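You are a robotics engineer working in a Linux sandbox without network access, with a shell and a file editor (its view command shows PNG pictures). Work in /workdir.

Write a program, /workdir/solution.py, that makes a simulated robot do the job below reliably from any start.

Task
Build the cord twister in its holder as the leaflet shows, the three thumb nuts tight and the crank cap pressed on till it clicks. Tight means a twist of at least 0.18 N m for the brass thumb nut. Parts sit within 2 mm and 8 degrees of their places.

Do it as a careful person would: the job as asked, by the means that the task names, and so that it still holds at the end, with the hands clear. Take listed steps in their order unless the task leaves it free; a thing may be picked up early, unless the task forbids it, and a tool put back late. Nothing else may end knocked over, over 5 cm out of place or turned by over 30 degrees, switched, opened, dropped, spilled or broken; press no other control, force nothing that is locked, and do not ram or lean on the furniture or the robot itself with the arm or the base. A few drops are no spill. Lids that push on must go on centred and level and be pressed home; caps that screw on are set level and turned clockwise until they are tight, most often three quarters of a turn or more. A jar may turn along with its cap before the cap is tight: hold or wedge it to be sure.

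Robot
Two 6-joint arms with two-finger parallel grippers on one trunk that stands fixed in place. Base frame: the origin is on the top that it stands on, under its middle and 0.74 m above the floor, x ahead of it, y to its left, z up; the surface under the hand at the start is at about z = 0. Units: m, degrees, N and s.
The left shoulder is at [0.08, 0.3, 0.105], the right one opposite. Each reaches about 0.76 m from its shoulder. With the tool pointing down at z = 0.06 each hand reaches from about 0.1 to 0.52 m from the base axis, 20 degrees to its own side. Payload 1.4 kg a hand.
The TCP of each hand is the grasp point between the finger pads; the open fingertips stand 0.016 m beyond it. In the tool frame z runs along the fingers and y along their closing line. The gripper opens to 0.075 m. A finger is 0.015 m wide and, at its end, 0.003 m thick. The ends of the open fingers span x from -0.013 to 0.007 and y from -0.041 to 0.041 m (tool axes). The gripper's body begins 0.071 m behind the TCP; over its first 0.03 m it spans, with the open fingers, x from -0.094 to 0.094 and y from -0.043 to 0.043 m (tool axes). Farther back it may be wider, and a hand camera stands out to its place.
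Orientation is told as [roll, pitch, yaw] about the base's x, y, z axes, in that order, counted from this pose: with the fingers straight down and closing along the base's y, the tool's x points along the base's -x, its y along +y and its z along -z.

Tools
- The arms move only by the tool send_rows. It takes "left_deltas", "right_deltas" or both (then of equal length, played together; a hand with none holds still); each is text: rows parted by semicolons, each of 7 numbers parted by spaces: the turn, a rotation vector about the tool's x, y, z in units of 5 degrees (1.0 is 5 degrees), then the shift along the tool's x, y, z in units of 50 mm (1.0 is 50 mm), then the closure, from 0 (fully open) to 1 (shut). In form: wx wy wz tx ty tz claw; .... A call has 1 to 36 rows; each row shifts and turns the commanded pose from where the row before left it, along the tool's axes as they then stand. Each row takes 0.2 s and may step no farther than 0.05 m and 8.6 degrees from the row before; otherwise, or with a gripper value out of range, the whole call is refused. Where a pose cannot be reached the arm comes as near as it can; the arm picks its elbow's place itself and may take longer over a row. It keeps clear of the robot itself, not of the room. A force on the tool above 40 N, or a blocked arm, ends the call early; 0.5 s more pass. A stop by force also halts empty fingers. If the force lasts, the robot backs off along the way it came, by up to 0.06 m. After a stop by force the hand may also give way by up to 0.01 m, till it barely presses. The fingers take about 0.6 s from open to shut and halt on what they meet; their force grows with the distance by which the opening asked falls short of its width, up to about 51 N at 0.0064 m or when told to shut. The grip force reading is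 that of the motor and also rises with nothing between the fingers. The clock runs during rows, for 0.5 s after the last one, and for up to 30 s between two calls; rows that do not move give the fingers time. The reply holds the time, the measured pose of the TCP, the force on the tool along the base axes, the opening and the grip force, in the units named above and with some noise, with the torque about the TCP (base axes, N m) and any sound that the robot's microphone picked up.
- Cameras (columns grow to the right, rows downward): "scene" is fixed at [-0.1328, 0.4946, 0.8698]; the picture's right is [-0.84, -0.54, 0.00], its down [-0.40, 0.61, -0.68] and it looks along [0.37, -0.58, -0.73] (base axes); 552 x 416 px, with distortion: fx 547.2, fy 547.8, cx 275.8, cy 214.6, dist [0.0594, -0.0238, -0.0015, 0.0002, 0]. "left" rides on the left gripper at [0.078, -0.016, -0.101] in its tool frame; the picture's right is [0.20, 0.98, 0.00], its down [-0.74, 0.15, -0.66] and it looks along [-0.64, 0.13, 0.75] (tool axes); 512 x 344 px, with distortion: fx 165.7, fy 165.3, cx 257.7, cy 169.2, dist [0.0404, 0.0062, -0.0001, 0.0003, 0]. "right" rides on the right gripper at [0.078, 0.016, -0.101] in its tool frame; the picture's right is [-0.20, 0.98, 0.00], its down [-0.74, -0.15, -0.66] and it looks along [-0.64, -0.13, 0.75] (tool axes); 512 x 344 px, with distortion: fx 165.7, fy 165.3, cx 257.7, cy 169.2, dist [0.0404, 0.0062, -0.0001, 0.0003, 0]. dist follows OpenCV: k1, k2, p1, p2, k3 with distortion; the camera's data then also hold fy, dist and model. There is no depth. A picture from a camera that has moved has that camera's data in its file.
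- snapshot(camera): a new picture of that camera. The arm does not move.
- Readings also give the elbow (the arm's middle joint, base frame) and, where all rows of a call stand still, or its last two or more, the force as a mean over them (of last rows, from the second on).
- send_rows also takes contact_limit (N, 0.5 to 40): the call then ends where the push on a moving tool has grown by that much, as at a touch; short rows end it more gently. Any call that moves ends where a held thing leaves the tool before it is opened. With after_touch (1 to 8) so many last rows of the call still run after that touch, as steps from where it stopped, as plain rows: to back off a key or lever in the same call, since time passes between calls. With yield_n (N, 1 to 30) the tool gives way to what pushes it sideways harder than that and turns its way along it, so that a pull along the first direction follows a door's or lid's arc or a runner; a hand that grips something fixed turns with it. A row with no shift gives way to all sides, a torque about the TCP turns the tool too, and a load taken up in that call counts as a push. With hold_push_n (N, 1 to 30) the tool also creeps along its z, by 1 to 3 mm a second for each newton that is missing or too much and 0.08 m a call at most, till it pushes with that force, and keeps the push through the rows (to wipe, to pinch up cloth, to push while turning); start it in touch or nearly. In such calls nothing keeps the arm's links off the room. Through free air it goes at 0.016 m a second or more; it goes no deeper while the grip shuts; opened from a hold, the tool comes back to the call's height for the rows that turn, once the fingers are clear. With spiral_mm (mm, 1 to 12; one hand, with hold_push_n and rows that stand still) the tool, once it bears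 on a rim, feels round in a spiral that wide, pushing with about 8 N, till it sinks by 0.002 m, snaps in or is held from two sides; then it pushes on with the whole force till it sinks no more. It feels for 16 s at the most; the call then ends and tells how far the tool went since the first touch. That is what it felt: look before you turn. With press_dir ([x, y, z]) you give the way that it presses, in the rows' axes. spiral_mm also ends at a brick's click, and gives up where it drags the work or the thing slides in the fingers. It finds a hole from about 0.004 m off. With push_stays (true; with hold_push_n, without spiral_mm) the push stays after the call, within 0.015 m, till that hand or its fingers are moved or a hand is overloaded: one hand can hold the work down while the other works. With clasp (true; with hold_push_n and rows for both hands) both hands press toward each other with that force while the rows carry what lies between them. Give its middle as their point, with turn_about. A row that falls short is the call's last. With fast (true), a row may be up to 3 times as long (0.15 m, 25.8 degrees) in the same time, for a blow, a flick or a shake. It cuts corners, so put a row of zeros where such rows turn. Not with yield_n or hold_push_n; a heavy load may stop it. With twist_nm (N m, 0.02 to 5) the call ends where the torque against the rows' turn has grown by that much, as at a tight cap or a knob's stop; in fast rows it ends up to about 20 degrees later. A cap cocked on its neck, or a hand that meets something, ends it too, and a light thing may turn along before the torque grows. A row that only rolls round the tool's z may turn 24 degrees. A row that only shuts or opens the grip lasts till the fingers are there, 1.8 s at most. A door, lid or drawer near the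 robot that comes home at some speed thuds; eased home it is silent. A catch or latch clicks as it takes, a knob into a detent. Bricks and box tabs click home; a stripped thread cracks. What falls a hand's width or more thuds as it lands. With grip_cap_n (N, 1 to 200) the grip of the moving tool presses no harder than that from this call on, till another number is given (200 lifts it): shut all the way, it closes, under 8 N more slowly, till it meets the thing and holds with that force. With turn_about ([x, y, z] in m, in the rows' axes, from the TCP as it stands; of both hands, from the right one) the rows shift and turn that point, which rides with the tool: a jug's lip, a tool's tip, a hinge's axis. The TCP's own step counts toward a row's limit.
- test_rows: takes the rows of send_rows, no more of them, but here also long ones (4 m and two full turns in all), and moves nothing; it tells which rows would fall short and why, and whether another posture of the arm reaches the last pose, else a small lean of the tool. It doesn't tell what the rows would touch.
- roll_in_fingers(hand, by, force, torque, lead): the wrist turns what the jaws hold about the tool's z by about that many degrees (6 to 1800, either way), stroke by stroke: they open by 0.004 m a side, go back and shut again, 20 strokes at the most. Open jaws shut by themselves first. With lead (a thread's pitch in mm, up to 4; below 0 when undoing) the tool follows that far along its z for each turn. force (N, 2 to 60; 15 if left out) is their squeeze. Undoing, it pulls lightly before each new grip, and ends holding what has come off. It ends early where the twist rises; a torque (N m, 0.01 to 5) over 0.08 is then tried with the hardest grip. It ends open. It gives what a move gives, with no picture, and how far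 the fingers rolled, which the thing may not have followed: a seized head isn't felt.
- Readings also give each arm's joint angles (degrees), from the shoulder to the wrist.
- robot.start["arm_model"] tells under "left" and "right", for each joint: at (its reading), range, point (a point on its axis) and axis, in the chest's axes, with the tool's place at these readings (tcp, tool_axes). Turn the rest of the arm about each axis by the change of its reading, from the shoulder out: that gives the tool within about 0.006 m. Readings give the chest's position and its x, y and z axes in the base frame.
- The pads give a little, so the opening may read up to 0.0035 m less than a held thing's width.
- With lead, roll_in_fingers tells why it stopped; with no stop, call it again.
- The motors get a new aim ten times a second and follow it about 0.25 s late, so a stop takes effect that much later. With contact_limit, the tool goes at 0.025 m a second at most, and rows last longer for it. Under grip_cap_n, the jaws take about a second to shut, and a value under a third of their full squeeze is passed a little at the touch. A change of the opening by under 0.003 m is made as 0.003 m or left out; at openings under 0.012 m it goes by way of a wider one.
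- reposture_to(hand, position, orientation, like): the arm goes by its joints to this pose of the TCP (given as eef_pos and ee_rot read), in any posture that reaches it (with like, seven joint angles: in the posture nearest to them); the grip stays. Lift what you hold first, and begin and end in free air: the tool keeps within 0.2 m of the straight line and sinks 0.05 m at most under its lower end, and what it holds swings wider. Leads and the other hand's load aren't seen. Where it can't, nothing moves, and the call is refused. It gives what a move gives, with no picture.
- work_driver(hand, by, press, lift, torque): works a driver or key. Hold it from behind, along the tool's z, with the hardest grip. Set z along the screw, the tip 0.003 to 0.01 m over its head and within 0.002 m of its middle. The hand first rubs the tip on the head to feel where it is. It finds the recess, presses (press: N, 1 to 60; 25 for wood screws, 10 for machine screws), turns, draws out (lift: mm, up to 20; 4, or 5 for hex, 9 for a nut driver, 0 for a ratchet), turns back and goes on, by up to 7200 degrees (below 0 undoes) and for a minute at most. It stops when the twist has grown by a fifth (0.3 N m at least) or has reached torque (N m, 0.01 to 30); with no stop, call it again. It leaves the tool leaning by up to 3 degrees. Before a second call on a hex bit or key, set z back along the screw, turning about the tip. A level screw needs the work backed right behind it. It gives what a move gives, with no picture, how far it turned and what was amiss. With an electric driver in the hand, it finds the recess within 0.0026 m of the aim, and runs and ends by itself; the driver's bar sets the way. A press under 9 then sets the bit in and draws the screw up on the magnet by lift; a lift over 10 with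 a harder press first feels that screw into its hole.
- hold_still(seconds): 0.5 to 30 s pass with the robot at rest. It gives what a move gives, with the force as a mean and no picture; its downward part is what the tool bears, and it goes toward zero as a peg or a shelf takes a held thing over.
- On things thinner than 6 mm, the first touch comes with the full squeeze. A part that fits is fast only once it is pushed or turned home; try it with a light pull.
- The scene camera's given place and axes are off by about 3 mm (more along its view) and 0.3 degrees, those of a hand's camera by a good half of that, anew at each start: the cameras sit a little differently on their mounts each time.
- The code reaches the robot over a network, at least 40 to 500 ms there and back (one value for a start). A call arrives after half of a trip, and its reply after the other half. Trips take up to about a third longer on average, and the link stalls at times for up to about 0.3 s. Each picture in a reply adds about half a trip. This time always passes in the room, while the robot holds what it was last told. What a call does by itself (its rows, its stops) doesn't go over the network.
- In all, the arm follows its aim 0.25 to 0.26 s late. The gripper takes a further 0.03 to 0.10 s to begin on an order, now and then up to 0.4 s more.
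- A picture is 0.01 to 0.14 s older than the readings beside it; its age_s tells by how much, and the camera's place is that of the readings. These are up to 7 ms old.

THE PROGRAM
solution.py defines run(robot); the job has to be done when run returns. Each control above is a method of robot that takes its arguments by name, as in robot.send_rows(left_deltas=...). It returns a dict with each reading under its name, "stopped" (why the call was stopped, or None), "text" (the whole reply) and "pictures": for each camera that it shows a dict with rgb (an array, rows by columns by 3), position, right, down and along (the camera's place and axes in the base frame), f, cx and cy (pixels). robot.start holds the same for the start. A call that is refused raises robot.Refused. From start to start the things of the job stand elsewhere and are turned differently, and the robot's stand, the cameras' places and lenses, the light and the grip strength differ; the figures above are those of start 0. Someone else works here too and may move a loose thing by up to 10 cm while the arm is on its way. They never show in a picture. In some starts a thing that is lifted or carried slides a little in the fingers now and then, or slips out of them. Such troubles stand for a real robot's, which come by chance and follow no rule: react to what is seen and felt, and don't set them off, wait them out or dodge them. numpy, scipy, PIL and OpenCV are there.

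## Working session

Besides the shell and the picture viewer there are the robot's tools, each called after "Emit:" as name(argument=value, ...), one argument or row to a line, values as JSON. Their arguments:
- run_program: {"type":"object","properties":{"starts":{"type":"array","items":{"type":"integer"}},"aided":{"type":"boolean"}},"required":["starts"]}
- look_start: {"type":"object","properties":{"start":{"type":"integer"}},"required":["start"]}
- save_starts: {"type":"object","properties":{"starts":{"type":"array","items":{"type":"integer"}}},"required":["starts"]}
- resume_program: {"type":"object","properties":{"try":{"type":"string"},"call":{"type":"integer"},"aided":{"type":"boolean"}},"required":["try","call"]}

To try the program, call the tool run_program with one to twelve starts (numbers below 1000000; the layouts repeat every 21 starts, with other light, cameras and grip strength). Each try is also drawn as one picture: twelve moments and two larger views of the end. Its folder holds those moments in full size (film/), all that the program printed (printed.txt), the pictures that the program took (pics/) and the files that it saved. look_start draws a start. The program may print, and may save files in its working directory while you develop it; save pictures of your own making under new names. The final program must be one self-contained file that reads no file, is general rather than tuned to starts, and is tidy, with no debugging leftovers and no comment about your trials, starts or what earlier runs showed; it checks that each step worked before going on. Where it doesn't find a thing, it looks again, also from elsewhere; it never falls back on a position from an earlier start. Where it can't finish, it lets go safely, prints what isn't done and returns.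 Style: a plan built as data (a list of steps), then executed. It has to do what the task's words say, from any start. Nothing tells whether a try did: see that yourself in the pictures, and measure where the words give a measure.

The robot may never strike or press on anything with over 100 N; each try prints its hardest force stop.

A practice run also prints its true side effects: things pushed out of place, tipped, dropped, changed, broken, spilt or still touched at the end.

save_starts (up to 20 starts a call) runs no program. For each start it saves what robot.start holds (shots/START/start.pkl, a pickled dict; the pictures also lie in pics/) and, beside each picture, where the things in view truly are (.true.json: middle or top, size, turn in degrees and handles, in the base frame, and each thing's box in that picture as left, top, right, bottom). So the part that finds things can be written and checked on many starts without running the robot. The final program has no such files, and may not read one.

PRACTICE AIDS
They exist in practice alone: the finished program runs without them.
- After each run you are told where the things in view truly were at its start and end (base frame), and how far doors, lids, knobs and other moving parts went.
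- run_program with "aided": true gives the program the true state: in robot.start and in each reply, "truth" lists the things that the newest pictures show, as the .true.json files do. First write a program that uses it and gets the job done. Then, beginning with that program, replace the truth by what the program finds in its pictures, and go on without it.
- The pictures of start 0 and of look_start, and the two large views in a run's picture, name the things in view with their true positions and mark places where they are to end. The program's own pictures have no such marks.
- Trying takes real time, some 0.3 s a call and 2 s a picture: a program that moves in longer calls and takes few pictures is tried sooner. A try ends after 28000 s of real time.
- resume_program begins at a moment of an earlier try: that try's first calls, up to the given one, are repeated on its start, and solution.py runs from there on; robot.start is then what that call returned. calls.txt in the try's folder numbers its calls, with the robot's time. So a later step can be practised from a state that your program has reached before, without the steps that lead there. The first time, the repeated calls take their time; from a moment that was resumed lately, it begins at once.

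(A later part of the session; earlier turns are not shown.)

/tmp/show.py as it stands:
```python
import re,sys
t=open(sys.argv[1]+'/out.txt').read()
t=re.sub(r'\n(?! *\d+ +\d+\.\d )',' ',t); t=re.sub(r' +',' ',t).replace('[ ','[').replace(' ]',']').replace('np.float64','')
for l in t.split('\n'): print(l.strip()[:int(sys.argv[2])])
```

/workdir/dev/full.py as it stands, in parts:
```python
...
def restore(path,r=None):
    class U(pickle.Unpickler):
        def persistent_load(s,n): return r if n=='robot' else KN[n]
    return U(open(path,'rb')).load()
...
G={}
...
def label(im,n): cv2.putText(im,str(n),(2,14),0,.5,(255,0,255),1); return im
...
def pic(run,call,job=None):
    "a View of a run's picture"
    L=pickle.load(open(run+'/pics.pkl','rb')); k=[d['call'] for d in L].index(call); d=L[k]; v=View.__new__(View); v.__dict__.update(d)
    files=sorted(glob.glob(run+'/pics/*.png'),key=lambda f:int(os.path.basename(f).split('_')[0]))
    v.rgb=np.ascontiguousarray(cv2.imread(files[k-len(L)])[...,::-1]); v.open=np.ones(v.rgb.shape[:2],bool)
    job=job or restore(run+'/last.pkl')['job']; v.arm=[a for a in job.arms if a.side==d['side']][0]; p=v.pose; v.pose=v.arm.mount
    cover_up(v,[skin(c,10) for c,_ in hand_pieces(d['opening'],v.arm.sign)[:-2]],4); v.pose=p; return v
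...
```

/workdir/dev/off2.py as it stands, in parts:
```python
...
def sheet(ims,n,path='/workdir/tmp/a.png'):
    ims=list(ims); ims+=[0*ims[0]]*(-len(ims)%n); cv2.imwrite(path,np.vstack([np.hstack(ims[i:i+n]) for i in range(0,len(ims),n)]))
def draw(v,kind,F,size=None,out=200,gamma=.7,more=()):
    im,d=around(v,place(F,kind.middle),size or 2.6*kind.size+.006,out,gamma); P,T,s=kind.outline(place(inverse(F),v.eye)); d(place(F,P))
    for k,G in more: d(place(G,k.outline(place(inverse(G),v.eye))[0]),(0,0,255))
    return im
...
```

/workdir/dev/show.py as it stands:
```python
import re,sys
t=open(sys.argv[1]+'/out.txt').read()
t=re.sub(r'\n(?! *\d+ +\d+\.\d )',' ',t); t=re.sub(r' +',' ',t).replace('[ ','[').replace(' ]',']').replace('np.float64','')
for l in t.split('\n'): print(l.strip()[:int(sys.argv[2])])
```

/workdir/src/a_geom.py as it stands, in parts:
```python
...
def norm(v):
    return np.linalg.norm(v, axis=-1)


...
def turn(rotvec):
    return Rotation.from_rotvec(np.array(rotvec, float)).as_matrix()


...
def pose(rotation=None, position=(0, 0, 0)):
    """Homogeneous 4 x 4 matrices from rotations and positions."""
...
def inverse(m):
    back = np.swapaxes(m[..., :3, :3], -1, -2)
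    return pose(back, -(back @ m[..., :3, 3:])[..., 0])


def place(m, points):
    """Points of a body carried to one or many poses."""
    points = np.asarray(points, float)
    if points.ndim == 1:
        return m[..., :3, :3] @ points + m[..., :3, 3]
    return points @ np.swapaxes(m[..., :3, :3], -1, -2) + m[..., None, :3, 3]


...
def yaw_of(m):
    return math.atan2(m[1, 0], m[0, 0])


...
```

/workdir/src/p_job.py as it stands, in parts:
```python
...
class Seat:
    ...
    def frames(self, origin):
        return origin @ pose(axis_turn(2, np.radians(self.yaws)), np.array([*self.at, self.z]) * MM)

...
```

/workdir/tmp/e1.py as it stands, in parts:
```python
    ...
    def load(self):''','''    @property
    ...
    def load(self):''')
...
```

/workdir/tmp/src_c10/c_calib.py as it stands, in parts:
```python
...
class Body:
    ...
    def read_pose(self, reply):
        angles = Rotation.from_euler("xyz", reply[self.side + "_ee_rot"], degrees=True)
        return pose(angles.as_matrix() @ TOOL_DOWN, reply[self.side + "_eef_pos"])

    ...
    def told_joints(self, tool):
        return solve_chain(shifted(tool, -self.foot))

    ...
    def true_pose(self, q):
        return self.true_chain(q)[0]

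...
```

```bash
cd /workdir; cat > tmp/t100.py <<'E'
import sys;sys.path.insert(0,'/workdir/dev')
from full import *
run,a,b=sys.argv[1],int(sys.argv[2]),int(sys.argv[3])
C=pickle.load(open('runs/'+run+'/calls.pkl','rb')); job=restore('runs/'+run+'/last.pkl')['job']; G['job']=job
st=restore('runs/'+run+'/'+sys.argv[4]+'.pkl'); n0=st['call']
A={x.side:x for x in job.arms}; cmd={x.side:x.command for x in st['job'].arms}
for n,name,kw,r in C:
    if name!='send_rows' or n<=n0: continue
    side=[k for k in kw if 'deltas' in k][0][:-7]; arm=A[side]
    rows=np.array([x.split() for x in kw[side+'_deltas'].split(';')],float)
    read=arm.read_pose(r)
    for v in rows: cmd[side]=cmd[side]@pose(turn(v[:3]*ROW_TURN),v[3:6]*ROW_SHIFT)
    if r.get('stopped') or 'out of reach' in r.get('text',''): cmd[side]=read
    if a<=n<=b:
        q=arm.told_joints(read); T=arm.true_pose(q); L=inverse(job.origin)@T; qc=arm.told_joints(cmd[side]); Lc=inverse(job.origin)@arm.true_pose(qc)
        studs=np.c_[STUDS,[103]*3]*MM; s=studs[norm(studs-L[:3,3]).argmin()]
        print(n,side[0],len(rows),'stud',place(inverse(L),s)/MM,'cmd',place(inverse(Lc),s)/MM,'yaw %.0f'%(yaw_of(L)/DEG),'dq',(q-qc)/DEG,'F',np.array(r[side+'_ft_force']),'T%.2f'%r[side+'_ft_torque'][2],'op%.1f f%.0f'%(r[side+'_opening']/MM,r[side+'_finger_force']), [l for l in r.get('text','').split('\n') if l and not re.match('(t|left_|right_|chest)',l)] if len(sys.argv)>5 else '')
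E
python tmp/t100.py 045_start93 711 720 s22 v;python tmp/t100.py 045_start93 728 740 s22;  python tmp/t100.py 045_start93 650 670 s21
```

```text
711 r 16 stud [ 0.4 -2.9 28.2] cmd [ 2.1 -0.  27.9] yaw -30 dq [ 0.  -0.4  0.5 -0.  -0.7 -0.3] F [-0.4 -1.9  0.5] T-0.05 op31.7 f0 ["right joints allow a turn about the tool's z of: [230.0, -10.0]"]
712 r 1 stud [ 0.2 -3.2 26.8] cmd [ 2.1 -0.  27.9] yaw -30 dq [-0.  -0.1  0.5  0.  -0.6 -0.4] F [-0.6 -1.1 -1. ] T-0.02 op35.7 f0 ["right joints allow a turn about the tool's z of: [230.0, -10.0]"]
714 r 5 stud [-1.8 -3.5 15.2] cmd [-0.6 -0.9 15.3] yaw -30 dq [ 0.1  0.2 -0.2  0.7 -0.7 -0.5] F [-0.2  1.4  0.7] T-0.03 op35.7 f0 ["right joints allow a turn about the tool's z of: [230.0, -10.0]"]
715 r 3 stud [-2.5 -1.4 12.5] cmd [-0.3  1.  10.4] yaw -30 dq [-0.1 -0.2 -0.1  0.5 -0.7 -0.2] F [-0.1  0.   1. ] T-0.02 op35.7 f0 ["right joints allow a turn about the tool's z of: [230.0, -10.0]"]
716 r 3 stud [-2.1 -1.   8.3] cmd [0.3 1.4 5.9] yaw -30 dq [-0.2 -0.2 -0.2  0.6 -0.7 -0.1] F [-0.3 -0.4  0.5] T-0.03 op35.7 f0 ["right joints allow a turn about the tool's z of: [230.0, -10.0]"]
717 r 16 stud [-1.7 -0.4  6.2] cmd [-1.7 -0.4  3.3] yaw 120 dq [ 0.  -0.2 -0.4  0.4  0.   0.2] F [1.  1.  3.5] T0.03 op25.0 f14 ["right joints allow a turn about the tool's z of: [10.0, -230.0]"]
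718 r 25 stud [-5.5  0.   6.2] cmd [-1.6 -0.4  3.4] yaw 121 dq [ 0.1 -0.1 -0.3  0.1  1.1  0.7] F [0.7 1.5 1.7] T0.05 op24.8 f16 ["right joints allow a turn about the tool's z of: [10.0, -230.0]"]
719 r 14 stud [-7.9 -0.7  6.3] cmd [0.9 1.6 5.4] yaw -31 dq [-0.5 -0.   0.2 -0.1 -2.  -0.2] F [ 0.  -2.8 -0.4] T-0.06 op24.4 f44 ["right joints allow a turn about the tool's z of: [230.0, -10.0]"]
720 r 2 stud [-7.9 -0.9  6.4] cmd [1.  1.5 5.4] yaw -34 dq [-0.5 -0.2  0.4 -0.1 -1.9  0.6] F [-1.2 -3.5 -0.3] T0.08 op24.4 f44 ["right joints allow a turn about the tool's z of: [230.0, -10.0]"]
728 r 2 stud [-8.3 -1.3  6.3] cmd [ 1.7 -0.1  5.3] yaw -85 dq [-0.2 -0.4  0.7  1.2 -1.6  0.9] F [ 0.1 -3.6 -0.4] T0.10 op24.4 f44 
729 r 2 stud [-10.5   0.4   6.6] cmd [-8.3 -1.3  6.3] yaw -86 dq [-0.3 -0.1  0.1 -0.  -0.3  0.1] F [1.5 2.  2.7] T-0.06 op24.4 f43 
730 r 1 stud [-10.2  -0.4   6.6] cmd [-8.3 -1.3  6.3] yaw -85 dq [-0.2 -0.1  0.1  0.  -0.4  0. ] F [ 1.2  0.2 -0.1] T0.00 op32.3 f0 
731 r 3 stud [-10.5  -1.9  23.8] cmd [-7.  -1.3 26.2] yaw -85 dq [-0.2 -0.1  0.8 -0.1 -0.3  0.1] F [-1.6 -2.5 -1.1] T-0.01 op32.3 f0 
733 r 14 stud [-2.6 -2.8 29.6] cmd [ 2.1 -0.  27.9] yaw -31 dq [-0.3 -0.4  0.3 -0.  -1.  -0.5] F [0.3 0.9 0.8] T-0.01 op32.3 f0 
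734 r 1 stud [-1.6 -2.7 28. ] cmd [ 2.1 -0.  27.9] yaw -31 dq [-0.2 -0.1  0.3  0.1 -0.9 -0.4] F [-1.1 -0.4 -0.1] T-0.02 op36.3 f0 
736 r 5 stud [-2.7 -3.4 15.3] cmd [ 1.  -0.6 15.3] yaw -30 dq [-0.2  0.1  0.   0.4 -0.8 -0.2] F [0.6 0.9 0.8] T-0.01 op36.3 f0 
737 r 3 stud [-1.5 -1.5 12. ] cmd [ 3.1  1.5 10.2] yaw -30 dq [-0.4 -0.2  0.1  0.4 -0.9  0.2] F [0.  0.4 0.2] T0.01 op36.3 f0 
738 r 3 stud [ 0.2 -1.3  7.8] cmd [4.3 2.2 6. ] yaw -30 dq [-0.4 -0.2  0.   0.6 -0.8  0.3] F [0.3 0.4 0.9] T0.01 op36.3 f0 
739 r 5 stud [-0.1  0.1  6.2] cmd [4.4 2.8 5.7] yaw -30 dq [-0.4 -0.1  0.2  0.2 -0.9  0.2] F [1.8 0.5 1.7] T0.02 op24.8 f44 
740 r 2 stud [ 0.4 -0.   6. ] cmd [4.5 2.4 5.7] yaw -34 dq [-0.3 -0.1  0.3  0.2 -0.8  0.5] F [-3.6 -3.7  0.2] T0.09 op24.8 f44 
651 r 5 stud [ 0.5 -1.2 15.6] cmd [ 1.6 -0.7 15. ] yaw -70 dq [-0.1 -0.4  0.5 -0.4 -0.1 -0.3] F [1.4 0.6 0.6] T-0.04 op35.7 f0 
652 r 3 stud [-0.2 -1.3 10.6] cmd [ 1.2 -0.3  9.6] yaw -70 dq [-0.2 -0.5  0.6 -0.4 -0.1 -0.2] F [ 1.3 -0.4  0.7] T-0.01 op35.7 f0 
653 r 2 stud [-0.7 -0.9  7.8] cmd [1.  0.1 6.4] yaw -70 dq [-0.2 -0.6  0.6 -0.3 -0.1 -0.1] F [ 0.8 -0.8  0.3] T-0.01 op35.7 f0 
654 r 14 stud [-0.1  1.1  6.6] cmd [-2.3 -0.5  4.4] yaw 140 dq [-0.1 -0.9  0.7 -0.5 -0.5  0.2] F [-0.4 -1.5 -0.2] T0.07 op24.8 f17 
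655 r 21 stud [0.8 1.3 6.5] cmd [-2.4 -0.5  4.3] yaw 140 dq [-0.1 -0.8  0.5 -0.4 -0.8  0.4] F [-0.4 -1.3  0.8] T0.07 op24.8 f16 
656 r 21 stud [1.4 1.3 6.5] cmd [-2.4 -0.5  4.1] yaw 140 dq [-0.2 -0.6  0.2 -0.1 -0.7  0.4] F [ 1.4 -0.6  0.7] T0.09 op24.8 f16 
657 r 21 stud [0.9 1.3 6.5] cmd [-2.5 -0.5  3.9] yaw 140 dq [-0.2 -0.6  0.2 -0.  -0.6  0.5] F [ 0.4 -0.9  2. ] T0.09 op24.8 f16 
658 r 21 stud [0.8 1.1 6.6] cmd [-2.5 -0.5  3.7] yaw 140 dq [-0.1 -0.7  0.2 -0.1 -0.7  0.5] F [2.4 1.6 3.1] T0.11 op24.8 f16 
659 r 21 stud [2.  1.  6.1] cmd [-2.5 -0.5  3.5] yaw 140 dq [-0.2 -0.7  0.2 -0.2 -0.9  0.5] F [-2.1 -1.6 -0.6] T0.06 op24.8 f16 
660 r 21 stud [1.9 0.6 6.3] cmd [-2.6 -0.5  3.4] yaw 140 dq [-0.2 -0.5 -0.1  0.  -0.7  0.5] F [3.1 2.1 2.8] T0.08 op24.8 f15 
661 r 21 stud [1.4 0.7 6.3] cmd [-2.6 -0.5  3.2] yaw 140 dq [-0.3 -0.5 -0.2  0.1 -0.5  0.6] F [ 0.8 -1.   1.6] T0.08 op24.8 f15 
662 r 21 stud [2.6 0.6 5.9] cmd [-2.7 -0.5  3. ] yaw 140 dq [-0.3 -0.6 -0.1 -0.2 -0.7  0.7] F [-1.5 -1.4  1.5] T0.07 op24.8 f15 
663 r 21 stud [2.  0.4 6.1] cmd [-2.7 -0.5  2.9] yaw 140 dq [-0.2 -0.1 -0.8  0.6 -0.7  0.4] F [-1.9 -1.3 -0.8] T0.05 op24.8 f13 
664 r 21 stud [ 2.2 -0.3  6.1] cmd [-2.7 -0.5  2.8] yaw 140 dq [-0.1 -0.1 -0.9  0.5 -1.   0.5] F [-4.1 -3.5  0. ] T0.02 op24.8 f15 
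665 r 21 stud [ 2.1 -0.6  6.2] cmd [-2.8 -0.5  2.6] yaw 140 dq [-0.1 -0.1 -0.9  0.5 -0.8  0.7] F [ 0.1 -1.1  1.6] T0.06 op24.6 f15 
666 r 21 stud [ 2.1 -0.6  6.2] cmd [-2.8 -0.5  2.4] yaw 140 dq [-0.3  0.  -1.1  0.7 -0.6  0.6] F [-1.9 -1.3  0.7] T0.05 op24.6 f15 
667 r 21 stud [ 3.5 -0.4  5.8] cmd [-2.8 -0.5  2.2] yaw 140 dq [-0.5 -0.  -1.   0.5 -0.6  0.8] F [1.3 0.6 3.6] T0.06 op24.6 f15 
668 r 12 stud [3.  1.2 6. ] cmd [0.8 0.2 3.7] yaw -70 dq [-0.2  0.3 -1.1  0.7  0.8 -0.2] F [-2.7 -1.8 -0.2] T-0.02 op24.4 f44 
669 r 2 stud [2.9 1.3 6. ] cmd [0.8 0.  3.7] yaw -74 dq [-0.2  0.4 -1.2  0.9  0.8  0.5] F [1.1 0.  1.8] T0.05 op24.4 f44 
670 r 2 stud [2.7 1.6 6. ] cmd [ 0.8 -0.1  3.7] yaw -78 dq [-0.3  0.6 -1.5  1.1  0.8  0.7] F [1.1 0.3 2.9] T0.03 op24.4 f45 
```

```bash
cd /workdir; python dev/show.py runs/045_start95 220 | awk '$1>=829 && $1<=900' | grep -v " tighten "; python tmp/t100.py 045_start95 836 846 s21 v | cut -c1-330
```

```text
833 1475.5 confirm ov0.83 T[-0.1 1. 0.] t0
833 1475.5 STEP s21 thumb nut 2 tight cpu206
840 1492.6 regrip 0.1 [2.2 7.4 16.7] tw -0.04 op36.1
841 1498.2 TROUBLE thumb nut 2 tight: the fingers missed a thumb nut
843 1501.1 ! send_rows {} None ['right hand out of reach, approached as far as the arm can: row 7 (row 7: joint 6 at its end (1 is at the shoulder); short by 0.001 m and 4.0 degrees)']
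843 1501.1 TROUBLE thumb nut 2 tight: the right arm was out of reach
849 1515.1 regrip 0.9 [-6.2 -1.2 -2.5] tw 0.04 op36.1
884 1549.8 regrip -206.8 [1.2 -2. -2.8] tw 0.12 op25.1
885 1557.0 TROUBLE thumb nut 2 tight: the fingers missed a thumb nut
887 1560.0 ! send_rows {} None ['right hand out of reach, approached as far as the arm can: row 7 (row 7: joint 6 at its end (1 is at the shoulder); short by 0.002 m and 4.0 degrees)']
887 1560.0 TROUBLE thumb nut 2 tight: the right arm was out of reach
888 1562.7 ! send_rows {} None ['right hand out of reach, approached as far as the arm can: row 9 (row 9: joint 4 at its end (1 is at the shoulder); short by 0.013 m and 4.0 degrees)']
888 1562.7 TROUBLE thumb nut 2 tight: the right arm was out of reach
893 1572.9 regrip 0.1 [-0.2 0.1 0.4] tw -0.01 op36.0
836 r 1 stud [ 7.2  6.5 24.4] cmd [ 2.1 -0.  27.9] yaw -40 dq [ 1.1  1.3 -1.2 -0.2 -0.2 -1.5] F [-0.3 -1.1 -0.1] T-0.04 op36.4 f0 ["right joints allow a turn about the tool's z of: [60.0, -10.0]"]
838 r 5 stud [ 7.   6.9 23.9] cmd [ 2.1 -0.9 15.8] yaw -40 dq [ 1.   0.  -1.9  0.2 -0.2 -1.3] F [1.1 0.7 5.3] T-0.04 op36.3 f0 ["right joints allow a turn about the tool's z of: [230.0, -10.0]"]
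839 r 5 stud [ 5.8  6.7 23.8] cmd [-1.9 -6.2  5. ] yaw -40 dq [ 1.4 -1.4 -2.5 -0.2 -0.2 -1.6] F [ 0.5  1.1 11.5] T-0.05 op36.3 f0 ["right joints allow a turn about the tool's z of: [230.0, -10.0]"]
840 r 5 stud [ 5.7  6.8 23.6] cmd [ -5.3 -11.3  -7.3] yaw -39 dq [ 1.9 -2.6 -3.6  0.1 -0.2 -1.8] F [-1.9  2.  15.8] T-0.04 op36.1 f0 ["right joints allow a turn about the tool's z of: [230.0, -10.0]"]
841 r 16 stud [ 1.2  8.2 22.6] cmd [ 10.3  12.  -23.2] yaw 110 dq [ 1.  -4.4 -3.8  2.8  2.  -0.5] F [-3.5 -3.6 20.3] T0.02 op0.3 f0 ["right joints allow a turn about the tool's z of: [20.0, -220.0]"]
842 r 1 stud [ 0.4 -8.9 23.2] cmd [ 10.3  12.  -23.2] yaw 109 dq [ 0.9 -4.2 -4.1 -0.4  1.7 -1.2] F [-0.1 -1.8 20.8] T0.06 op36.1 f0 ["right joints allow a turn about the tool's z of: [20.0, -220.0]"]
843 r 36 stud [-0.  -8.9 22.9] cmd [-0.  -8.9 22.9] yaw 88 dq [0. 0. 0. 0. 0. 0.] F [ 0.6 -2.2 18.4] T0.06 op36.1 f0 ['right hand out of reach, approached as far as the arm can: row 7 (row 7: joint 6 at its end (1 is at the shoulder); short by 0.001 m and 4.0 degrees)', "right joints allow a turn about the tool's z of: [0.0, -24
844 r 36 stud [ 12.6 -15.3  76.6] cmd [ 10.4  10.7 118.5] yaw -39 dq [ 0.5  4.2  3.5  0.6 -0.4 -0.2] F [-3.9 -2.4 -3.9] T0.06 op36.3 f0 ["right joints allow a turn about the tool's z of: [70.0, -10.0]"]
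845 r 6 stud [ 3.8 -6.1  3.6] cmd [ 2.1 -0.  27.9] yaw -40 dq [ 0.6  1.5  3.3 -1.3 -0.3  0. ] F [-2.7  0.9  9.6] T0.00 op36.3 f0 ["right joints allow a turn about the tool's z of: [90.0, -10.0]"]
```

```bash
cd /workdir; python dev/show.py runs/045_start96 180 | awk '$1>=470 && $1<=562' | grep -vE " miss "; python dev/show.py runs/045_start88 180 | awk '($1>=270 && $1<=300) || ($1>=596 && $1<=615)' | grep -vE " miss "
```

```text
473 907.9 grasp ov0.85 open12.6 f59 [-0.5 -1.1 -0.1]
474 909.5 HOME h474
476 914.2 measure [0.5 0.2 0.6 -0.1 1.1 -0.] sd [0.6 0.6 1.4] off [-0.1 1.2 0.7] T[0.3 -0.6 -0.1] t0 0s
492 932.1 confirm ov0.85 T[1. 0. -0.1] t0
492 932.1 TROUBLE spacer 1: a spacer was not seen in its seat
496 943.7 inspect spacer[26 45 73] t0 s0.47 -> None None 1s
504 962.0 open_end 0.15
504 962.0 open_end 0.14
504 962.0 search 4 9s new ['spacer[-122 -105 18] t80 s0.55'] missing ['drive']
512 991.7 inspect spacer[-122 -105 18] t80 s0.55 -> None None 3s
520 1009.6 open_end 0.00
520 1009.6 open_end -0.02
520 1009.6 open_end -0.03
520 1009.6 open_end 0.00
520 1009.6 search 4 13s new [] missing ['drive', 'spacer']
520 1009.6 PLAN spacer[150 -35 14] t0 s0.83 right c-0.0 g14 o28 [-3. -0. 26.] leans 7 7 to [26 45 59] t0 direct 0s
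529 1036.5 grasp ov0.75 open12.9 f59 [1.9 -0.8 -0.1]
530 1038.0 HOME h530
533 1048.3 measure [-0.2 0.1 0.1 -0.1 -0.4 -0.] sd [0.6 0.6 1.4] off [0.4 0.6 0.4] T[0.4 -0. -0.] t0 0s
543 1063.6 stir [16.4 2. 1.] [1.4 -0.9 26.8]
544 1068.2 stir [16.4 3. 2.] [1.4 -0.9 26.6]
545 1072.8 stir [16.4 4. 3.] [1.3 -0.9 26.4]
548 1078.0 measure [-0.6 0.1 -0.7 -0.1 -0.6 -0.] sd [0.6 0.6 1.4] off [0.3 0.8 0.1] T[0.7 -0.8 0.3] t1 0s
558 1092.8 stir [19.6 2. 1.] [1. 0. 27.7]
559 1097.4 stir [19.6 3. 2.] [1.2 0.4 27.4]
560 1102.0 stir [19.6 4. 3.] [0.8 0.4 27.2]
560 1102.0 TROUBLE spacer 1: a spacer stuck 27 mm over its seat
270 591.1 HOME h270
272 595.2 measure [-0. 0.1 2.4 0. -2.6 -0.] sd [0.9 0.2 0.4] off [-0.3 1.4 0.3] T[0.6 -0.5 0.2] t0 0s
291 622.9 confirm ov0.87 T[-0.1 1. -0.1] t0
291 622.9 TROUBLE pinion 1: a pinion spindle was not seen in its seat
295 631.1 inspect pinion[36 0 75] t0 s0.47 -> pinion[36 -1 76] t4 s0.69 T[0.9 1.4 0.9] t0 2s
295 631.1 STEP s10 pinion 2 cpu103
295 631.1 PLAN pinion[-214 67 16] t73 s0.78 right c0.8 g28 o42 [-39. -0. 35.] leans 18 59 to [-18 31 32] t0 direct 0s
602 1120.4 confirm ov0.13 T[1. 1. -0.5] t0
602 1120.4 TROUBLE thumb nut 2 on its stud: a brass thumb nut was not seen in its seat
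610 1140.3 inspect nut[26 -45 105] t0 s0.47 -> nut[25 -46 105] t1 s0.57 T[0.4 -0.1 -0.6] t0 3s
610 1140.3 STEP s19 thumb nut 3 on its stud cpu130
610 1140.3 PLAN nut[-197 -273 8] t0 s0.68 right c-0.4 g26 o40 [-0. -0. 23.] leans 0 0 to [-52 0 98] t0 direct 0s
```

```bash
cd /workdir; cat src/m_bench.py; sed -n '/^def appraised/,/^def [a-z_]*(/p;/^def identify/,/^def [a-z_]*(/p;/^def colour_overlap/,/^def [a-z_]*(/p;/^def at_rest/,/^def [a-z_]*(/p;/^def recognise/,/^def [a-z_]*(/p' src/i_see.py
```

```text
# ---------------------------------------------------------------- the bench

SURVEY = {
    "right": ((-14, -24, 116, 80, 8, 46), (-26, 10, 88, 78, -10, 100), (-66, -24, 116, 72, 8, 98),
              (22, -2, 106, 48, -6, 110), (46, 30, 64, 78, -14, 112), (56, -26, 116, 72, 2, -56),
              (46, 34, 52, 80, 8, -12), (-24, -8, 118, 82, 34, -74), (-58, 38, 58, 70, 40, -80),
              (-40, 24, 74, 78, 20, -90), (-8, 16, 76, 80, -4, -112), (-22, 14, 80, 82, -4, -50),
              (-4, -18, 112, 78, -8, -40)),
    "left": ((-70, 46, 34, 82, 6, -82), (-64, -32, 120, 70, 2, 62), (-34, 10, 84, 82, 10, 114),
             (-28, 40, 56, 76, -42, 108), (-56, -20, 112, 74, -2, 24), (-30, 8, 88, 74, -4, -18),
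             (-40, -8, 106, 74, 10, -58), (-28, 14, 84, 70, 16, -104), (-34, 4, 102, 40, 10, -108),
             (-52, 38, 58, 76, 32, -114), (-80, 24, 68, 82, 0, -94))}


SURE, LIKELY, FAINT = 0.64, 0.47, 0.3


class Bench:
    """The two arms and all that is known of what stands on the table."""

    def __init__(self, robot):
        self.arms = [Arm(robot, side) for side in ("right", "left")]
        self.random = np.random.default_rng(0)
        self.origin, self.paddle, self.rack = WORLD, None, None
        self.room, self.supports, self.parts, self.views = [], [TABLE], [], []
        self.failed_grasps, self.last_seen = [], []

    def other(self, arm):
        return self.arms[arm is self.arms[0]]

    @property
    def free_arms(self):
        return [arm for arm in self.arms if not arm.held]

    def loose(self, kind=None):
        return [part for part in self.parts if not part.seated and part.kind in ((kind,) if kind else KINDS)]

    def missing(self):
        """The kinds of which too few parts have been recognised well."""
        return [kind for kind in KINDS if sum(part.kind is kind and part.score >= LIKELY for part in self.parts) < kind.count]

    def solids(self, without=None):
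        """All that stands on the table, with the arms that hold something; without a given part and the arm that holds it."""
        things = [part.solids for part in self.parts if part is not without]
        things += [arm.solids() for arm in self.arms if arm.held and arm.held is not without]
        return np.array(sum(things, self.room + self.supports))

    def obstacles(self, arm):
        """What an arm must keep clear of; while parts are missing, also the space that they might take."""
        unknown = [block(WORLD, (0, 900), (-900, 900), (0, 45))] if self.missing() else []
        if DRIVE in self.missing() or PINION in self.missing():
            unknown.append(block(self.origin, (-200, 200), (80, 480), (0, 90)))
        return np.array([*self.solids(arm.held), *unknown])

    def park(self, arm):
        if not arm.held and arm.effort(arm.parked) > 0.15:
            arm.travel(arm.parked, np.r_[self.obstacles(arm), self.other(arm).solids()])

    def go(self, arm, q, load=None, rest=1):
        """Moves an arm to joint positions, with the other one out of its way."""
        self.park(self.other(arm))
        arm.travel(q, np.r_[self.obstacles(arm), self.other(arm).solids()], load, rest)

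    def look(self, arm):
        view = arm.look()
        view.arm_solids = np.array(self.other(arm).solids())
        return view

    def look_at(self, target, distance, elevations, unlike=(), along=None, arms=None, part=None):
        """Takes a picture of a point, or of a part there: from a side other than those of the given views, or along an axis."""
        choices, hiding = [], self.solids(part)[signed_distance(self.solids(part), target) > 3 * MM]
        for arm in arms or self.free_arms:
            q, eyes = arm.viewpoints(target, (distance, distance + 0.09), elevations)
            sights = unit(eyes - target)
            cost = 0.25 * arm.effort(q) + 8 * norm(eyes - target) + 0.6 * (arm.effort(arm.parked) < 0.1)
            cost += sum(3 * ramp(angle_between(sights, view.eye - target), 70 * DEG, 0) ** 2 for view in unlike)
            cost += 0 if along is None else 5 * (1 - np.abs(sights @ along))
            solids = self.obstacles(arm)
            for some in np.array_split(np.argsort(cost), 1 + len(cost) // 32):
                clear = [k for k in some[arm.clearance(q[some], solids) > 14 * MM] if in_sight(hiding, eyes[k], target[None], 6 * MM)[0]]
                if clear:
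                    choices.append((cost[clear[0]], arm, q[clear[0]]))
                    break
        if not choices:
            return []
        _, arm, q = min(choices, key=lambda choice: choice[0])
        self.go(arm, q, rest=2)
        return [self.look(arm)]

    def look_around(self, target, distance, *elevations):
        """Takes pictures of a point from different sides, one for each range of elevations."""
        views = []
        for some in elevations:
            views += self.look_at(target, distance, some, views)
        return views

    def survey(self):
        """Looks over the table with both hands, finds the paddle and the boards, and learns where the arms truly are."""
        for arm in self.arms:
            arm.follow([arm.q - (0, 14 * DEG, 0, 0, 0, 0), arm.parked])
        for arm in self.arms:
            for q in np.radians(SURVEY[arm.side]):
                arm.follow([q], rest=2)
                self.views.append(self.look(arm))
            arm.follow([arm.parked])
        self.find_origin()
        for arm in self.arms:
            close = []
            for elevations in ((55, 85), (35, 55), (25, 40), (45, 70), (25, 45)):
                close += self.look_at(place(self.origin, DECK * MM * UP), 0.11, elevations, close, arms=[arm])
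            self.views += close
        self.anchor(Survey(self.arms, self.views), (2, 1.5, 1, 0.7, 0.6, 0.5, 0.4))
        self.find_boards()

    def find_origin(self):
        survey = Survey(self.arms, self.views)
        survey.adjust((8, 6, 4, 3, 2, 1.5, 1, 0.7))
        self.origin, match = find_paddle(self.views)
        if match < 0.5:
            raise Unfinished("the paddle was not found in its holder")
        survey.carry(pose(position=-self.origin[2, 3] * UP))
        self.origin[2, 3] = 0
        for tolerances in ((3, 2, 2), (1.5, 1), (1, 0.7)):
            self.anchor(survey, tolerances)
        self.lay_out()

    def lay_out(self):
        self.room = room_solids(self.origin, find_leaflet(self.views, self.origin))
        self.supports = [TABLE] + holder_solids(self.origin)

    def anchor(self, survey, tolerances):
        """Ties the views to the paddle's edges, then turns the whole solution so that the arms' feet are where they belong."""
        solids = PADDLE.solids(self.origin)
        survey.adjust(tolerances, lambda view, tolerance: paddle_equations(view, self.origin, solids, tolerance))
        right, left = (arm.foot + arm.errors[6:9] for arm in self.arms)
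        motion = pose(position=BASE_X * EX) @ inverse(flat_pose(*(right + left)[:2] / 2, math.atan2(right[0] - left[0], left[1] - right[1])))
        survey.carry(motion)
        self.origin = motion @ self.origin
        self.paddle = Part(PADDLE, self.origin, seated=True)
        self.parts = [self.paddle]

    def find_boards(self):
        """Learns each camera's colour cast from the grey table, and finds the loose boards beside the holder."""
        ground = level_grid((0.12, 0.2), (-0.35, 0.2), 6 * MM).reshape(-1, 3)
        for arm in self.arms:
            shown = [(view, view.project(ground[view.local(ground)[:, 2] > 0])) for view in self.views if view.arm is arm]
            colours = np.concatenate([sample(view.rgb, pixels[view.shows(pixels)]) for view, pixels in shown])
            arm.tint = np.median(colours / colours[:, 1:2].clip(1), 0)
        self.lay_out()
        for kind in (TRAY, RACK):
            views = nearest_views(self.views, place(self.origin, kind.heart + 0.06 * UP), self.solids(), 12)
            self.rack = fit_edges(kind, self.origin, views, self.solids(), (8, 8, 6, 4, 3, 2, 1.5, 1), spread((20, 20, 0.05), (0.05, 0.05, 8)))[0]
            self.supports += kind.solids(self.rack)

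    def admit(self, part):
        """Takes a found part into stock, unless it is known already or there are enough better ones of its kind."""
        alike = [other for other in self.parts if other.kind.lead.colour == part.kind.lead.colour]
        if part.score > FAINT and all(signed_distance(other.solids, part.heart).min() > MM for other in alike):
            self.parts.append(part)
            if sum(other.kind is part.kind for other in self.parts) > part.kind.count:
                self.parts.remove(min(self.loose(part.kind), key=lambda other: other.score))

    def search(self, views):
        """Finds missing parts in some views, and looks closely at the doubtful finds."""
        def wanted():
            return {kind.lead.colour for kind in self.missing()}

        bearers = self.supports + [solid for part in self.parts if part.seated for solid in part.solids]
        leads = colour_leads(views, lying_places(self.origin, self.solids(), bearers), sorted(wanted()), self.solids()) if wanted() else []
        for vote, colour, point in leads:
            if colour in wanted() and vote > 0.2 and all(signed_distance(part.solids, point).min() > 4 * MM for part in self.parts):
                self.admit(identify(colour, point, views, self.solids()))
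        for part in sorted(self.loose(), key=lambda part: part.heart[1]):
            if part.score < LIKELY and part in self.parts and not part.inspected:
                self.inspect(part, views)

    def inspect(self, part, views=()):
        """Looks at a part from close by and recognises it anew. Gives what was found, if anything."""
        close, found = [], part
        for heights in (((55, 88), (30, 55)), ((25, 45), (40, 70))):
            for elevations in heights:
                along = found.frame[:3, 2] if found.kind is CAP and elevations is heights[0] else None
                elevations = elevations if along is None else (25, 88)
                close += self.look_at(part.heart, 0.09 + 1.2 * part.kind.size, elevations, close, along, part=part)
            found = identify(part.kind.lead.colour, part.heart, [*close, *views], self.solids(part))
            if found.score > SURE or found.score < FAINT / 2:
                break
        self.parts.remove(part)
        found.inspected = True
        if found.score > (FAINT + LIKELY) / 2:
            self.admit(found)
        if part.kind in self.missing() and part.score >= LIKELY:
            self.last_seen.append(part.heart)
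        return found if found in self.parts else None

    def seek_near(self):
        """Looks for parts around the places from which they have gone."""
        for place_seen in self.last_seen[:]:
            self.last_seen.pop(0)
            if self.missing():
                self.search(self.look_around(place_seen * (1, 1, 0) + 0.09 * UP, 0.15, (65, 88), (45, 88), (45, 88), (35, 70)))

    def seek(self, kinds):
        """Looks for missing parts all over the table, first where it has been seen least."""
        spots = list(place(self.origin, level_grid((-0.22, 0.24), (-0.3, 0.31), 0.15, 20 * MM)).reshape(-1, 3))
        while spots and set(kinds) & set(self.missing()):
            seen = [sum(norm(view.eye - spot) ** -2 for view in nearest_views(self.views, spot, self.solids(), 4)) for spot in spots]
            self.search(self.look_around(spots.pop(np.argmin(seen)), 0.17, *[(35, 85)] * 3))

    def resting_places(self, part, more_tilts=(), count=260):
        """Frames in which a part could be put down: on free table or, if small, on the rack's high step."""
        kind, random, solids = part.kind, self.random, self.solids(part)
        tilts = [tilt for tilt in kind.rests if tilt < 180 or part.frame[2, 2] < -0.7] + [90] * (90 in kind.rests) + list(more_tilts)
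        turns = axis_turn(2, random.uniform(0, 2 * math.pi, count)) @ axis_turn(1, np.radians(random.choice(tilts, count)))
        spots = place(self.origin, random.uniform((-0.22, -0.28, 0), (-0.13, 0.32, 0), (count, 3)))
        if kind.size < 0.02:
            spots[::3] = place(self.rack, random.choice(RACK_SPOTS, len(spots[::3])) * MM)
        frames = pose(turns, spots - turns @ kind.middle)
        frames[:, 2, 3] += spots[:, 2] - place(frames, kind.points)[..., 2].min(1)
        around = signed_distance(solids, place(frames, kind.middle))
        around[signed_distance(solids, spots - MM * UP) < 0] = np.inf
        return frames[around.min(1) > kind.size + 12 * MM]
def colour_overlap(kind, frames, views, solids):
    """For each frame, how well the part would cover just the patch of its colour in the views."""
    pieces, both, either = carried(kind.bulk, frames), np.zeros(len(frames)), 1e-9
    for view in views:
        points, cover, like = colour_patch(view, place(frames, kind.heart).mean(0), kind.girth, kind.lead.colour, solids)
        hits = first_hits(pieces, view.eye, points).reshape(len(points), *pieces.shape[:2])
        met, own = hits.min(2) < cover[:, None] + 0.015, kind.colours[hits.argmin(2)] == kind.lead.colour
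        both, either = both + like @ (met & own), either + (met & own).sum(0) + like @ ~met
    return both / either


def nearest_views(views, point, solids, count):
def at_rest(kind, frame, solids):
    """The nearest frame in which a part would lie freely on the flat thing under it."""
    heart, axis = place(frame, kind.heart), frame[:3, 2]
    tilt = min(np.radians(kind.rests), key=lambda rest: abs(rest - tilt_of(frame)))
    rotation = shortest_turn(axis, math.cos(tilt) * UP + math.sin(tilt) * unit(axis * (1, 1, 0) + 1e-9 * EX)) @ frame[:3, :3]
    rested = pose(rotation, heart - rotation @ kind.heart)
    lowest = place(rested, kind.points)[:, 2].min()
    above = heart * (1, 1, 0) + max(heart[2] + 10 * MM, 20 * MM) * UP
    return shifted(rested, (above[2] - min(first_hits(solids, above, above[None] - UP).min(), above[2]) - lowest) * UP)


def appraised(kind, frame, views, solids, tolerances, doubt=spread(8, 25)):
def appraised(kind, frame, views, solids, tolerances, doubt=spread(8, 25)):
    """A loose part fitted to the views, with a score for its edges, its colours and its resting on something."""
    frame, edges, _ = fit_edges(kind, frame, views, solids, tolerances, doubt)
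    gaps = signed_distance(solids, place(frame, kind.points)).min(1)
    gap = gaps.min()
    if kind in (BUSH, PINION, DRIVE) and tilt_of(frame) < 15 * DEG:
        gap = min(abs(gap), abs(gaps[kind.points[:, 2] >= kind.stem].min()))
    overlap = colour_overlap(kind, frame[None], views, solids)[0]
    return Part(kind, frame, (edges + overlap) / 2 * (0.4 + 0.6 * ramp(abs(gap), 9 * MM, MM)))


def recognise(kind, point, views, solids, tries=4):
def recognise(kind, point, views, solids, tries=4):
    """The best fit of a kind of part to the patch of its colour at a point."""
    fits = [Part(kind, pose(position=point - kind.heart), 0)]
    if len(views) < 2:
        return fits[0]
    if kind is COVER:
        rested = at_rest(kind, pose(position=point), solids)
        point = place(fit_edges(kind, rested, views, solids, (8, 6, 4, 2.5), spread((20, 20, 2), 2))[0], kind.heart)
    else:
        point = colour_middle(point, kind.lead.colour, kind.girth, views, solids)
    guesses = []
    for turns in postures(kind):
        frames = pose(turns, point - turns @ kind.heart)
        rough = colour_overlap(kind, frames, views[:4], solids)
        guesses += [(rough[k], frames[k]) for k in np.argsort(-rough)[:None if kind.size > 0.025 else 1] if rough[k] > 0.2]
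    guesses.sort(key=lambda guess: -guess[0])
    if kind.size > 0.025:
        quick = [(rough, *fit_edges(kind, frame, views[:3], solids, (3, 1.5), spread(2, 10))) for rough, frame in guesses]
        guesses = sorted(((rough / 4 + edges, frame) for rough, frame, edges, _ in quick), key=lambda guess: -guess[0])
    for _, frame in guesses[:tries]:
        fits.append(appraised(kind, frame, views, solids, (2.5, 2, 1.5, 1, 0.6)))
        rested = at_rest(kind, fits[-1].frame, solids)
        if angle_between(rested[:3, 2], fits[-1].frame[:3, 2]) < 20 * DEG:
            fits.append(appraised(kind, rested, views, solids, (2, 1.5, 1, 0.6), spread((3, 3, 0.05), (0.05, 0.05, 10))))
            fits[-1].score += 0.02
    return max(fits, key=lambda fit: fit.score)


def open_end(frame, views, solids):
def identify(colour, point, views, solids):
    """The part of a colour that best explains what the views show at a point."""
    views = nearest_views(views, point, solids, 6)
    part = max((recognise(kind, point, views, solids) for kind in KINDS if kind.lead.colour == colour), key=lambda part: part.score)
    if part.kind is CAP and open_end(part.frame, views, solids) < 0:
        part.frame = part.frame @ pose(TOOL_DOWN, CAP.height * UP)
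    return part


def colour_leads(views, points, colours, solids, most=12):
```

```bash
cd /workdir; cat > tmp/t101.py <<'E'
import sys;sys.path.insert(0,'/workdir/dev')
from full import *
ims=[]
for run,calls,seat in (('045_start96',(492,494,496),SPACER_SEATS[0]),('045_start88',(291,293,295),PINION_SEATS[0]),('045_start88',(602,604,606,608,610),NUT_STARTS[1])):
    job=restore('runs/'+run+'/last.pkl')['job']; L=[d['call'] for d in pickle.load(open('runs/'+run+'/pics.pkl','rb'))]
    for c in calls:
        if c in L:
            v=pic('runs/'+run,c,job); ims.append(label(draw(v,seat.kind,seat.frames(job.origin)[0],size=.09,out=260),c))
sheet(ims,4)
E
OMP_NUM_THREADS=1 python tmp/t101.py
```

```text
(no output)
```

View /workdir/tmp/a.png

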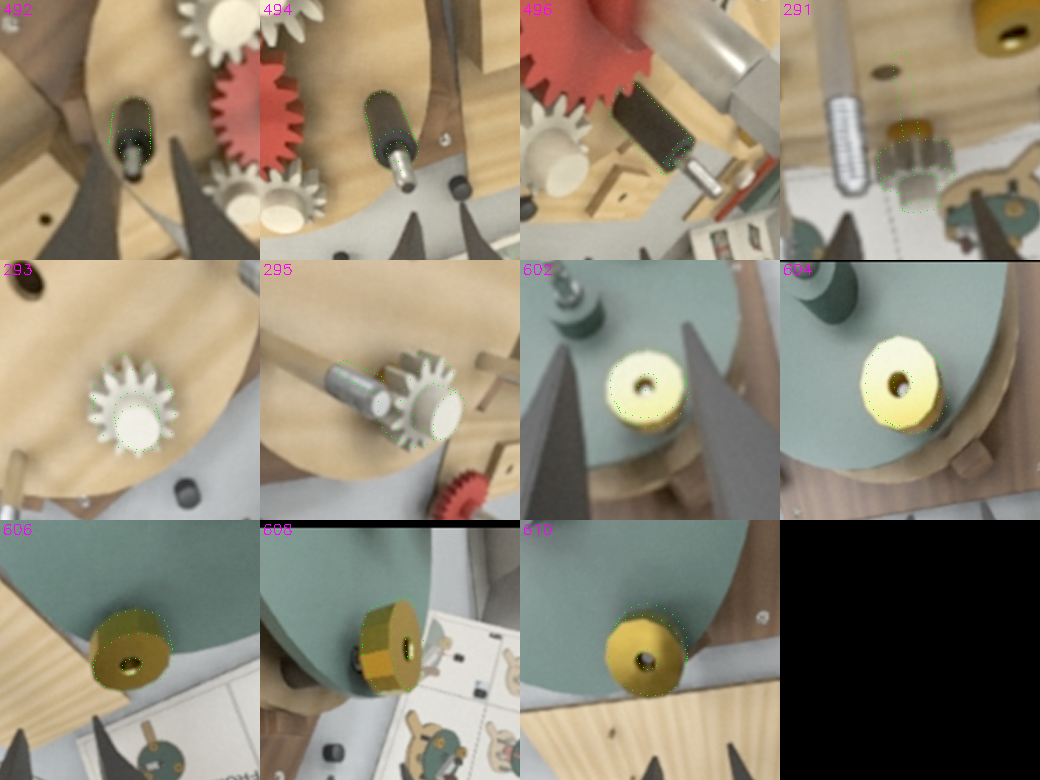

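```bash
cd /workdir; cat > tmp/t102.py <<'E'
import sys;sys.path.insert(0,'/workdir/dev')
from full import *
for s in (89,95,88,90,101,85,96,94,97,93):
    run='045_start%d'%s
    C=pickle.load(open('runs/'+run+'/calls.pkl','rb')); job=restore('runs/'+run+'/last.pkl')['job']
    st=restore('runs/'+run+'/s1.pkl'); n0=st['call']
    A={x.side:x for x in job.arms}; cmd={x.side:x.command for x in st['job'].arms}; E={'left':[],'right':[]}
    for n,name,kw,r in C:
        if name!='send_rows' or n<=n0: continue
        side=[k for k in kw if 'deltas' in k][0][:-7]; arm=A[side]
        rows=np.array([x.split() for x in kw[side+'_deltas'].split(';')],float)
        read=arm.read_pose(r)
        for v in rows: cmd[side]=cmd[side]@pose(turn(v[:3]*ROW_TURN),v[3:6]*ROW_SHIFT)
        if r.get('stopped') or 'out of reach' in r.get('text',''): cmd[side]=read
        if len(rows)>=6 and norm(rows[:,3:6],).sum()>1.5 and len(rows)<36: E[side].append((norm((read-cmd[side])[:2,3])/MM,n))
    print(s,*[(k,np.percentile(np.array(v)[:,0],[50,90,100]),max(v)[1]) for k,v in E.items() if v])
E
OMP_NUM_THREADS=1 python tmp/t102.py;  python tmp/t100.py 045_start95 833 837 s21 v | cut -c1-250; python dev/show.py runs/045_start96 180 | awk '$1>=400 && $1<=425' | grep -vE " miss ";python tmp/t100.py 045_start96 408 416 s12 | cut -c1-250; python dev/show.py runs/045_start93 180 | awk '$1>=390 && $1<=412' | grep -vE " miss "
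```

```text
89 ('left', array([1.7, 3.1, 5.1]), 724) ('right', array([2.3, 4.9, 8.1]), 836)
95 ('left', array([2. , 3.3, 4.6]), 499) ('right', array([ 2.7,  8.3, 10. ]), 509)
88 ('left', array([1.2, 2.2, 3.8]), 75) ('right', array([3. , 5.1, 6.5]), 815)
90 ('left', array([1.7, 3.4, 4.1]), 481) ('right', array([2.3, 4.4, 5.5]), 679)
101 ('left', array([1.6, 3.5, 4.3]), 200) ('right', array([1.9, 4.7, 6.3]), 844)
85 ('left', array([2.1, 3.5, 5.2]), 601) ('right', array([2.8, 4.4, 5.6]), 792)
96 ('left', array([1.6, 2.7, 5.1]), 309) ('right', array([2.1, 3.1, 3.9]), 90)
94 ('left', array([1.9, 3.5, 4.8]), 228) ('right', array([1.8, 5.7, 7.3]), 799)
97 ('left', array([1.4, 2.8, 3.8]), 102) ('right', array([2.9, 5. , 7.6]), 922)
93 ('left', array([2. , 3.6, 4.4]), 902) ('right', array([2.2, 3.9, 6.1]), 837)
834 l 19 stud [ 246.2 -425.3  -75.8] cmd [ 247.  -424.6  -79.8] yaw -133 dq [ 0.3  0.1 -0.2  0.2 -0.6 -0.3] F [ 2.3 -1.5  3. ] T0.05 op31.9 f0 ["left joints allow a turn about the tool's z of: [130.0, -130.0]"]
835 r 28 stud [ 6.9  6.  24.6] cmd [ 2.1 -0.  27.9] yaw -40 dq [ 1.1  1.  -0.7 -0.6 -0.2 -1.5] F [-1.4 -1.4 -2.3] T0.01 op32.4 f0 ["right joints allow a turn about the tool's z of: [60.0, -10.0]"]
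836 r 1 stud [ 7.2  6.5 24.4] cmd [ 2.1 -0.  27.9] yaw -40 dq [ 1.1  1.3 -1.2 -0.2 -0.2 -1.5] F [-0.3 -1.1 -0.1] T-0.04 op36.4 f0 ["right joints allow a turn about the tool's z of: [60.0, -10.0]"]
400 776.7 sweep 14 14 14.7 [-0.4 -0.9 -0.1] tw 0.0 op11.8
405 782.6 phase pinion -2.8 0.40
405 782.6 phase pinion 0.3 0.92
405 782.6 phase pinion -0.1 0.94
405 782.6 PLAN drive[140 210 20] t34 s0.40 left c1.9 g10 o24 [31. -0. 45.] leans 10 45 to [0 0 51] t0 direct 0s
415 798.2 TROUBLE drive gear: the fingers missed a drive gear
425 821.1 inspect drive[140 210 20] t34 s0.47 -> drive[140 207 21] t45 s0.45 T[-0.8 -1.4 -1.4] t45 6s
408 l 22 stud [  55.6 -193.5  -26.5] cmd [  53.9 -193.1  -26.2] yaw 161 dq [ 0.1 -0.2  0.2 -0.5  0.1  0. ] F [-1.4  0.4 -0.4] T-0.03 op24.4 f0 
410 l 3 stud [  80.4 -193.1  -26.7] cmd [  82.2 -192.   -25.5] yaw 167 dq [-0.1 -0.9  1.6 -1.   0.3 -0.4] F [-2.9  1.  -0.7] T0.01 op24.4 f0 
411 l 3 stud [  80.2 -193.9  -36.7] cmd [  82.8 -193.1  -34.2] yaw 167 dq [-0.1 -0.4  1.1 -0.5  0.4 -0.3] F [-5.2  1.4 -1.6] T-0.01 op24.4 f0 
412 l 1 stud [  82.1 -193.8  -34.2] cmd [  83.7 -192.8  -33.1] yaw 167 dq [-0.1 -0.5  0.9 -0.6  0.3 -0.4] F [-6.3  1.9 -2. ] T-0.01 op24.4 f0 
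413 l 1 stud [  82.1 -193.2  -34.4] cmd [  82.9 -192.6  -34. ] yaw 167 dq [-0.1 -0.1 -0.1 -0.1  0.3 -0.4] F [ 0.6 -0.3  1.2] T-0.03 op24.4 f0 
414 l 1 stud [  79.8 -193.9  -39.9] cmd [  82.1 -192.9  -34.7] yaw 167 dq [-0.1  0.5  0.2 -0.   0.3 -0.3] F [ 7.5 -2.8  1.8] T-0.02 op24.4 f0 
415 l 1 stud [  80.9 -193.7  -40.2] cmd [  82.1 -192.9  -34.7] yaw 167 dq [-0.1  0.2  0.8 -0.5  0.2 -0.1] F [ 2.9 -0.6  1.1] T0.00 op14.3 f59 
416 l 1 stud [  80.4 -193.7  -39.4] cmd [  82.1 -192.9  -34.7] yaw 167 dq [-0.1  0.2  0.6 -0.3  0.2 -0.1] F [-0.3 -0.2 -1.4] T0.01 op24.4 f0 
390 827.8 confirm ov0.72 T[1. 0.1 -0.1] t0
390 827.8 STEP s14 spacer 2 cpu116
390 827.8 PLAN spacer[-188 34 14] t0 s0.92 right c-0.0 g14 o28 [-6. -0. 26.] leans 15 14 to [26 -45 59] t0 direct 0s
397 844.9 inspect spacer[-188 34 14] t0 s0.92 -> None None 1s
397 844.9 TROUBLE spacer 2: a spacer was not seen where it had been
405 862.2 search 4 5s new ['spacer[-176 98 14] t0 s0.93'] missing []
405 862.2 PLAN spacer[-176 98 14] t0 s0.93 right c-0.0 g14 o28 [-6. -0. 26.] leans 15 14 to [26 -45 59] t0 direct 0s
```

```bash
cd /workdir; cat > tmp/t103.py <<'E'
import sys;sys.path.insert(0,'/workdir/dev')
from full import *
for s in (89,95,88,90,101,85,94,97,93):
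    run='runs/045_start%d'%s
    L=pickle.load(open(run+'/pics.pkl','rb')); n0=restore(run+'/s23.pkl')['call']; n1=restore(run+'/s24.pkl')['call']; job=restore(run+'/last.pkl')['job']
    o=[]
    for d in L:
        if d['call']>n0:
            for t in d['truth'] or []:
                if t['name']=='twister crank' and t['centre'][2]>.11: o.append((d['call'],t['yaw']))
    pad=[t for d in L[-30:] for t in d['truth'] if t['name']=='twister paddle'][-1]
    print(s,'paddle',pad['yaw'],'origin %.1f'%(yaw_of(job.origin)/DEG),'s24@',n1,' '.join('%d:%s'%x for k,x in enumerate(o) if k==0 or x[1]!=o[k-1][1]))
E
OMP_NUM_THREADS=1 python tmp/t103.py; python dev/show.py runs/045_start95 150 | sed -n '/s23/,/s24/p' | grep -v "miss"
```

```text
89 paddle -91.0 origin 1.0 s24@ 835 816:-89.0 818:-90.0 835:-93.0 863:-92.0
95 paddle -90.0 origin 1.1 s24@ 1024 1001:-90.0 1003:-91.0 1020:-92.0 1024:-96.0 1057:-97.0
88 paddle -91.0 origin 0.4 s24@ 802 777:-91.0 779:-90.0 802:-94.0
90 paddle -91.0 origin -0.5 s24@ 853 834:-91.0 840:-90.0 849:-91.0 853:-95.0 882:-94.0
101 paddle -91.0 origin 1.1 s24@ 888 871:-90.0 888:-95.0
85 paddle -91.0 origin 0.9 s24@ 829 807:-91.0 829:-95.0
990 1778.2 STEP s23 crank cpu210
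990 1778.2 PLAN crank[-13 -140 34] t0 s0.71 right c2.1 g18 o32 [-12. 0. 23.] leans 7 7 to [0 0 110] t0 direct 0s
998 1792.1 grasp ov0.73 open16.9 f53 [1.6 0.4 -0.2]
999 1793.5 HOME h999
1001 1800.0 measure [-1.3 0.9 0.2 0.4 -0.7 -1.4] sd [0.3 0.4 0.5] off [1.1 0.4 0.7] T[-1.1 0.4 0.1] t0 0s
1011 1810.7 sweep 0 -20 -19.4 [0.8 -1.6 13.] tw 0.03 op16.9
1012 1812.6 sweep -20 -40 -39.3 [0.7 -1.8 12.5] tw 0.02 op16.9
1013 1814.6 sweep -40 -60 -59.3 [1.1 -2.1 12.4] tw -0.03 op16.9
1014 1816.6 sweep -60 -80 -79.7 [-0. -2. 11.6] tw 0.03 op16.9
1015 1818.6 sweep -80 -100 -99.3 [-0.3 -2.1 7.2] tw 0.03 op16.9
1016 1820.5 sweep -100 -80 -80.2 [-0.1 -3. 7.3] tw -0.07 op16.9
1017 1822.5 sweep -80 -60 -60.3 [0.1 -2.6 6.6] tw -0.04 op16.9
1018 1826.3 sweep -60 0 -0.4 [1.2 -2.2 4.9] tw 0.0 op16.9
1024 1832.3 confirm ov0.52 T[2.9 2.7 0.8] t5
1024 1832.3 STEP s24 crank cap cpu212Traceback (most recent call last):
  File "/workdir/tmp/t103.py", line 11, in <module>
    pad=[t for d in L[-30:] for t in d['truth'] if t['name']=='twister paddle'][-1]
        ~~~~~~~~~~~~~~~~~~~~~~~~~~~~~~~~~~~~~~~~~~~~~~~~~~~~~~~~~~~~~~~~~~~~~~~^^^^
IndexError: list index out of range
```

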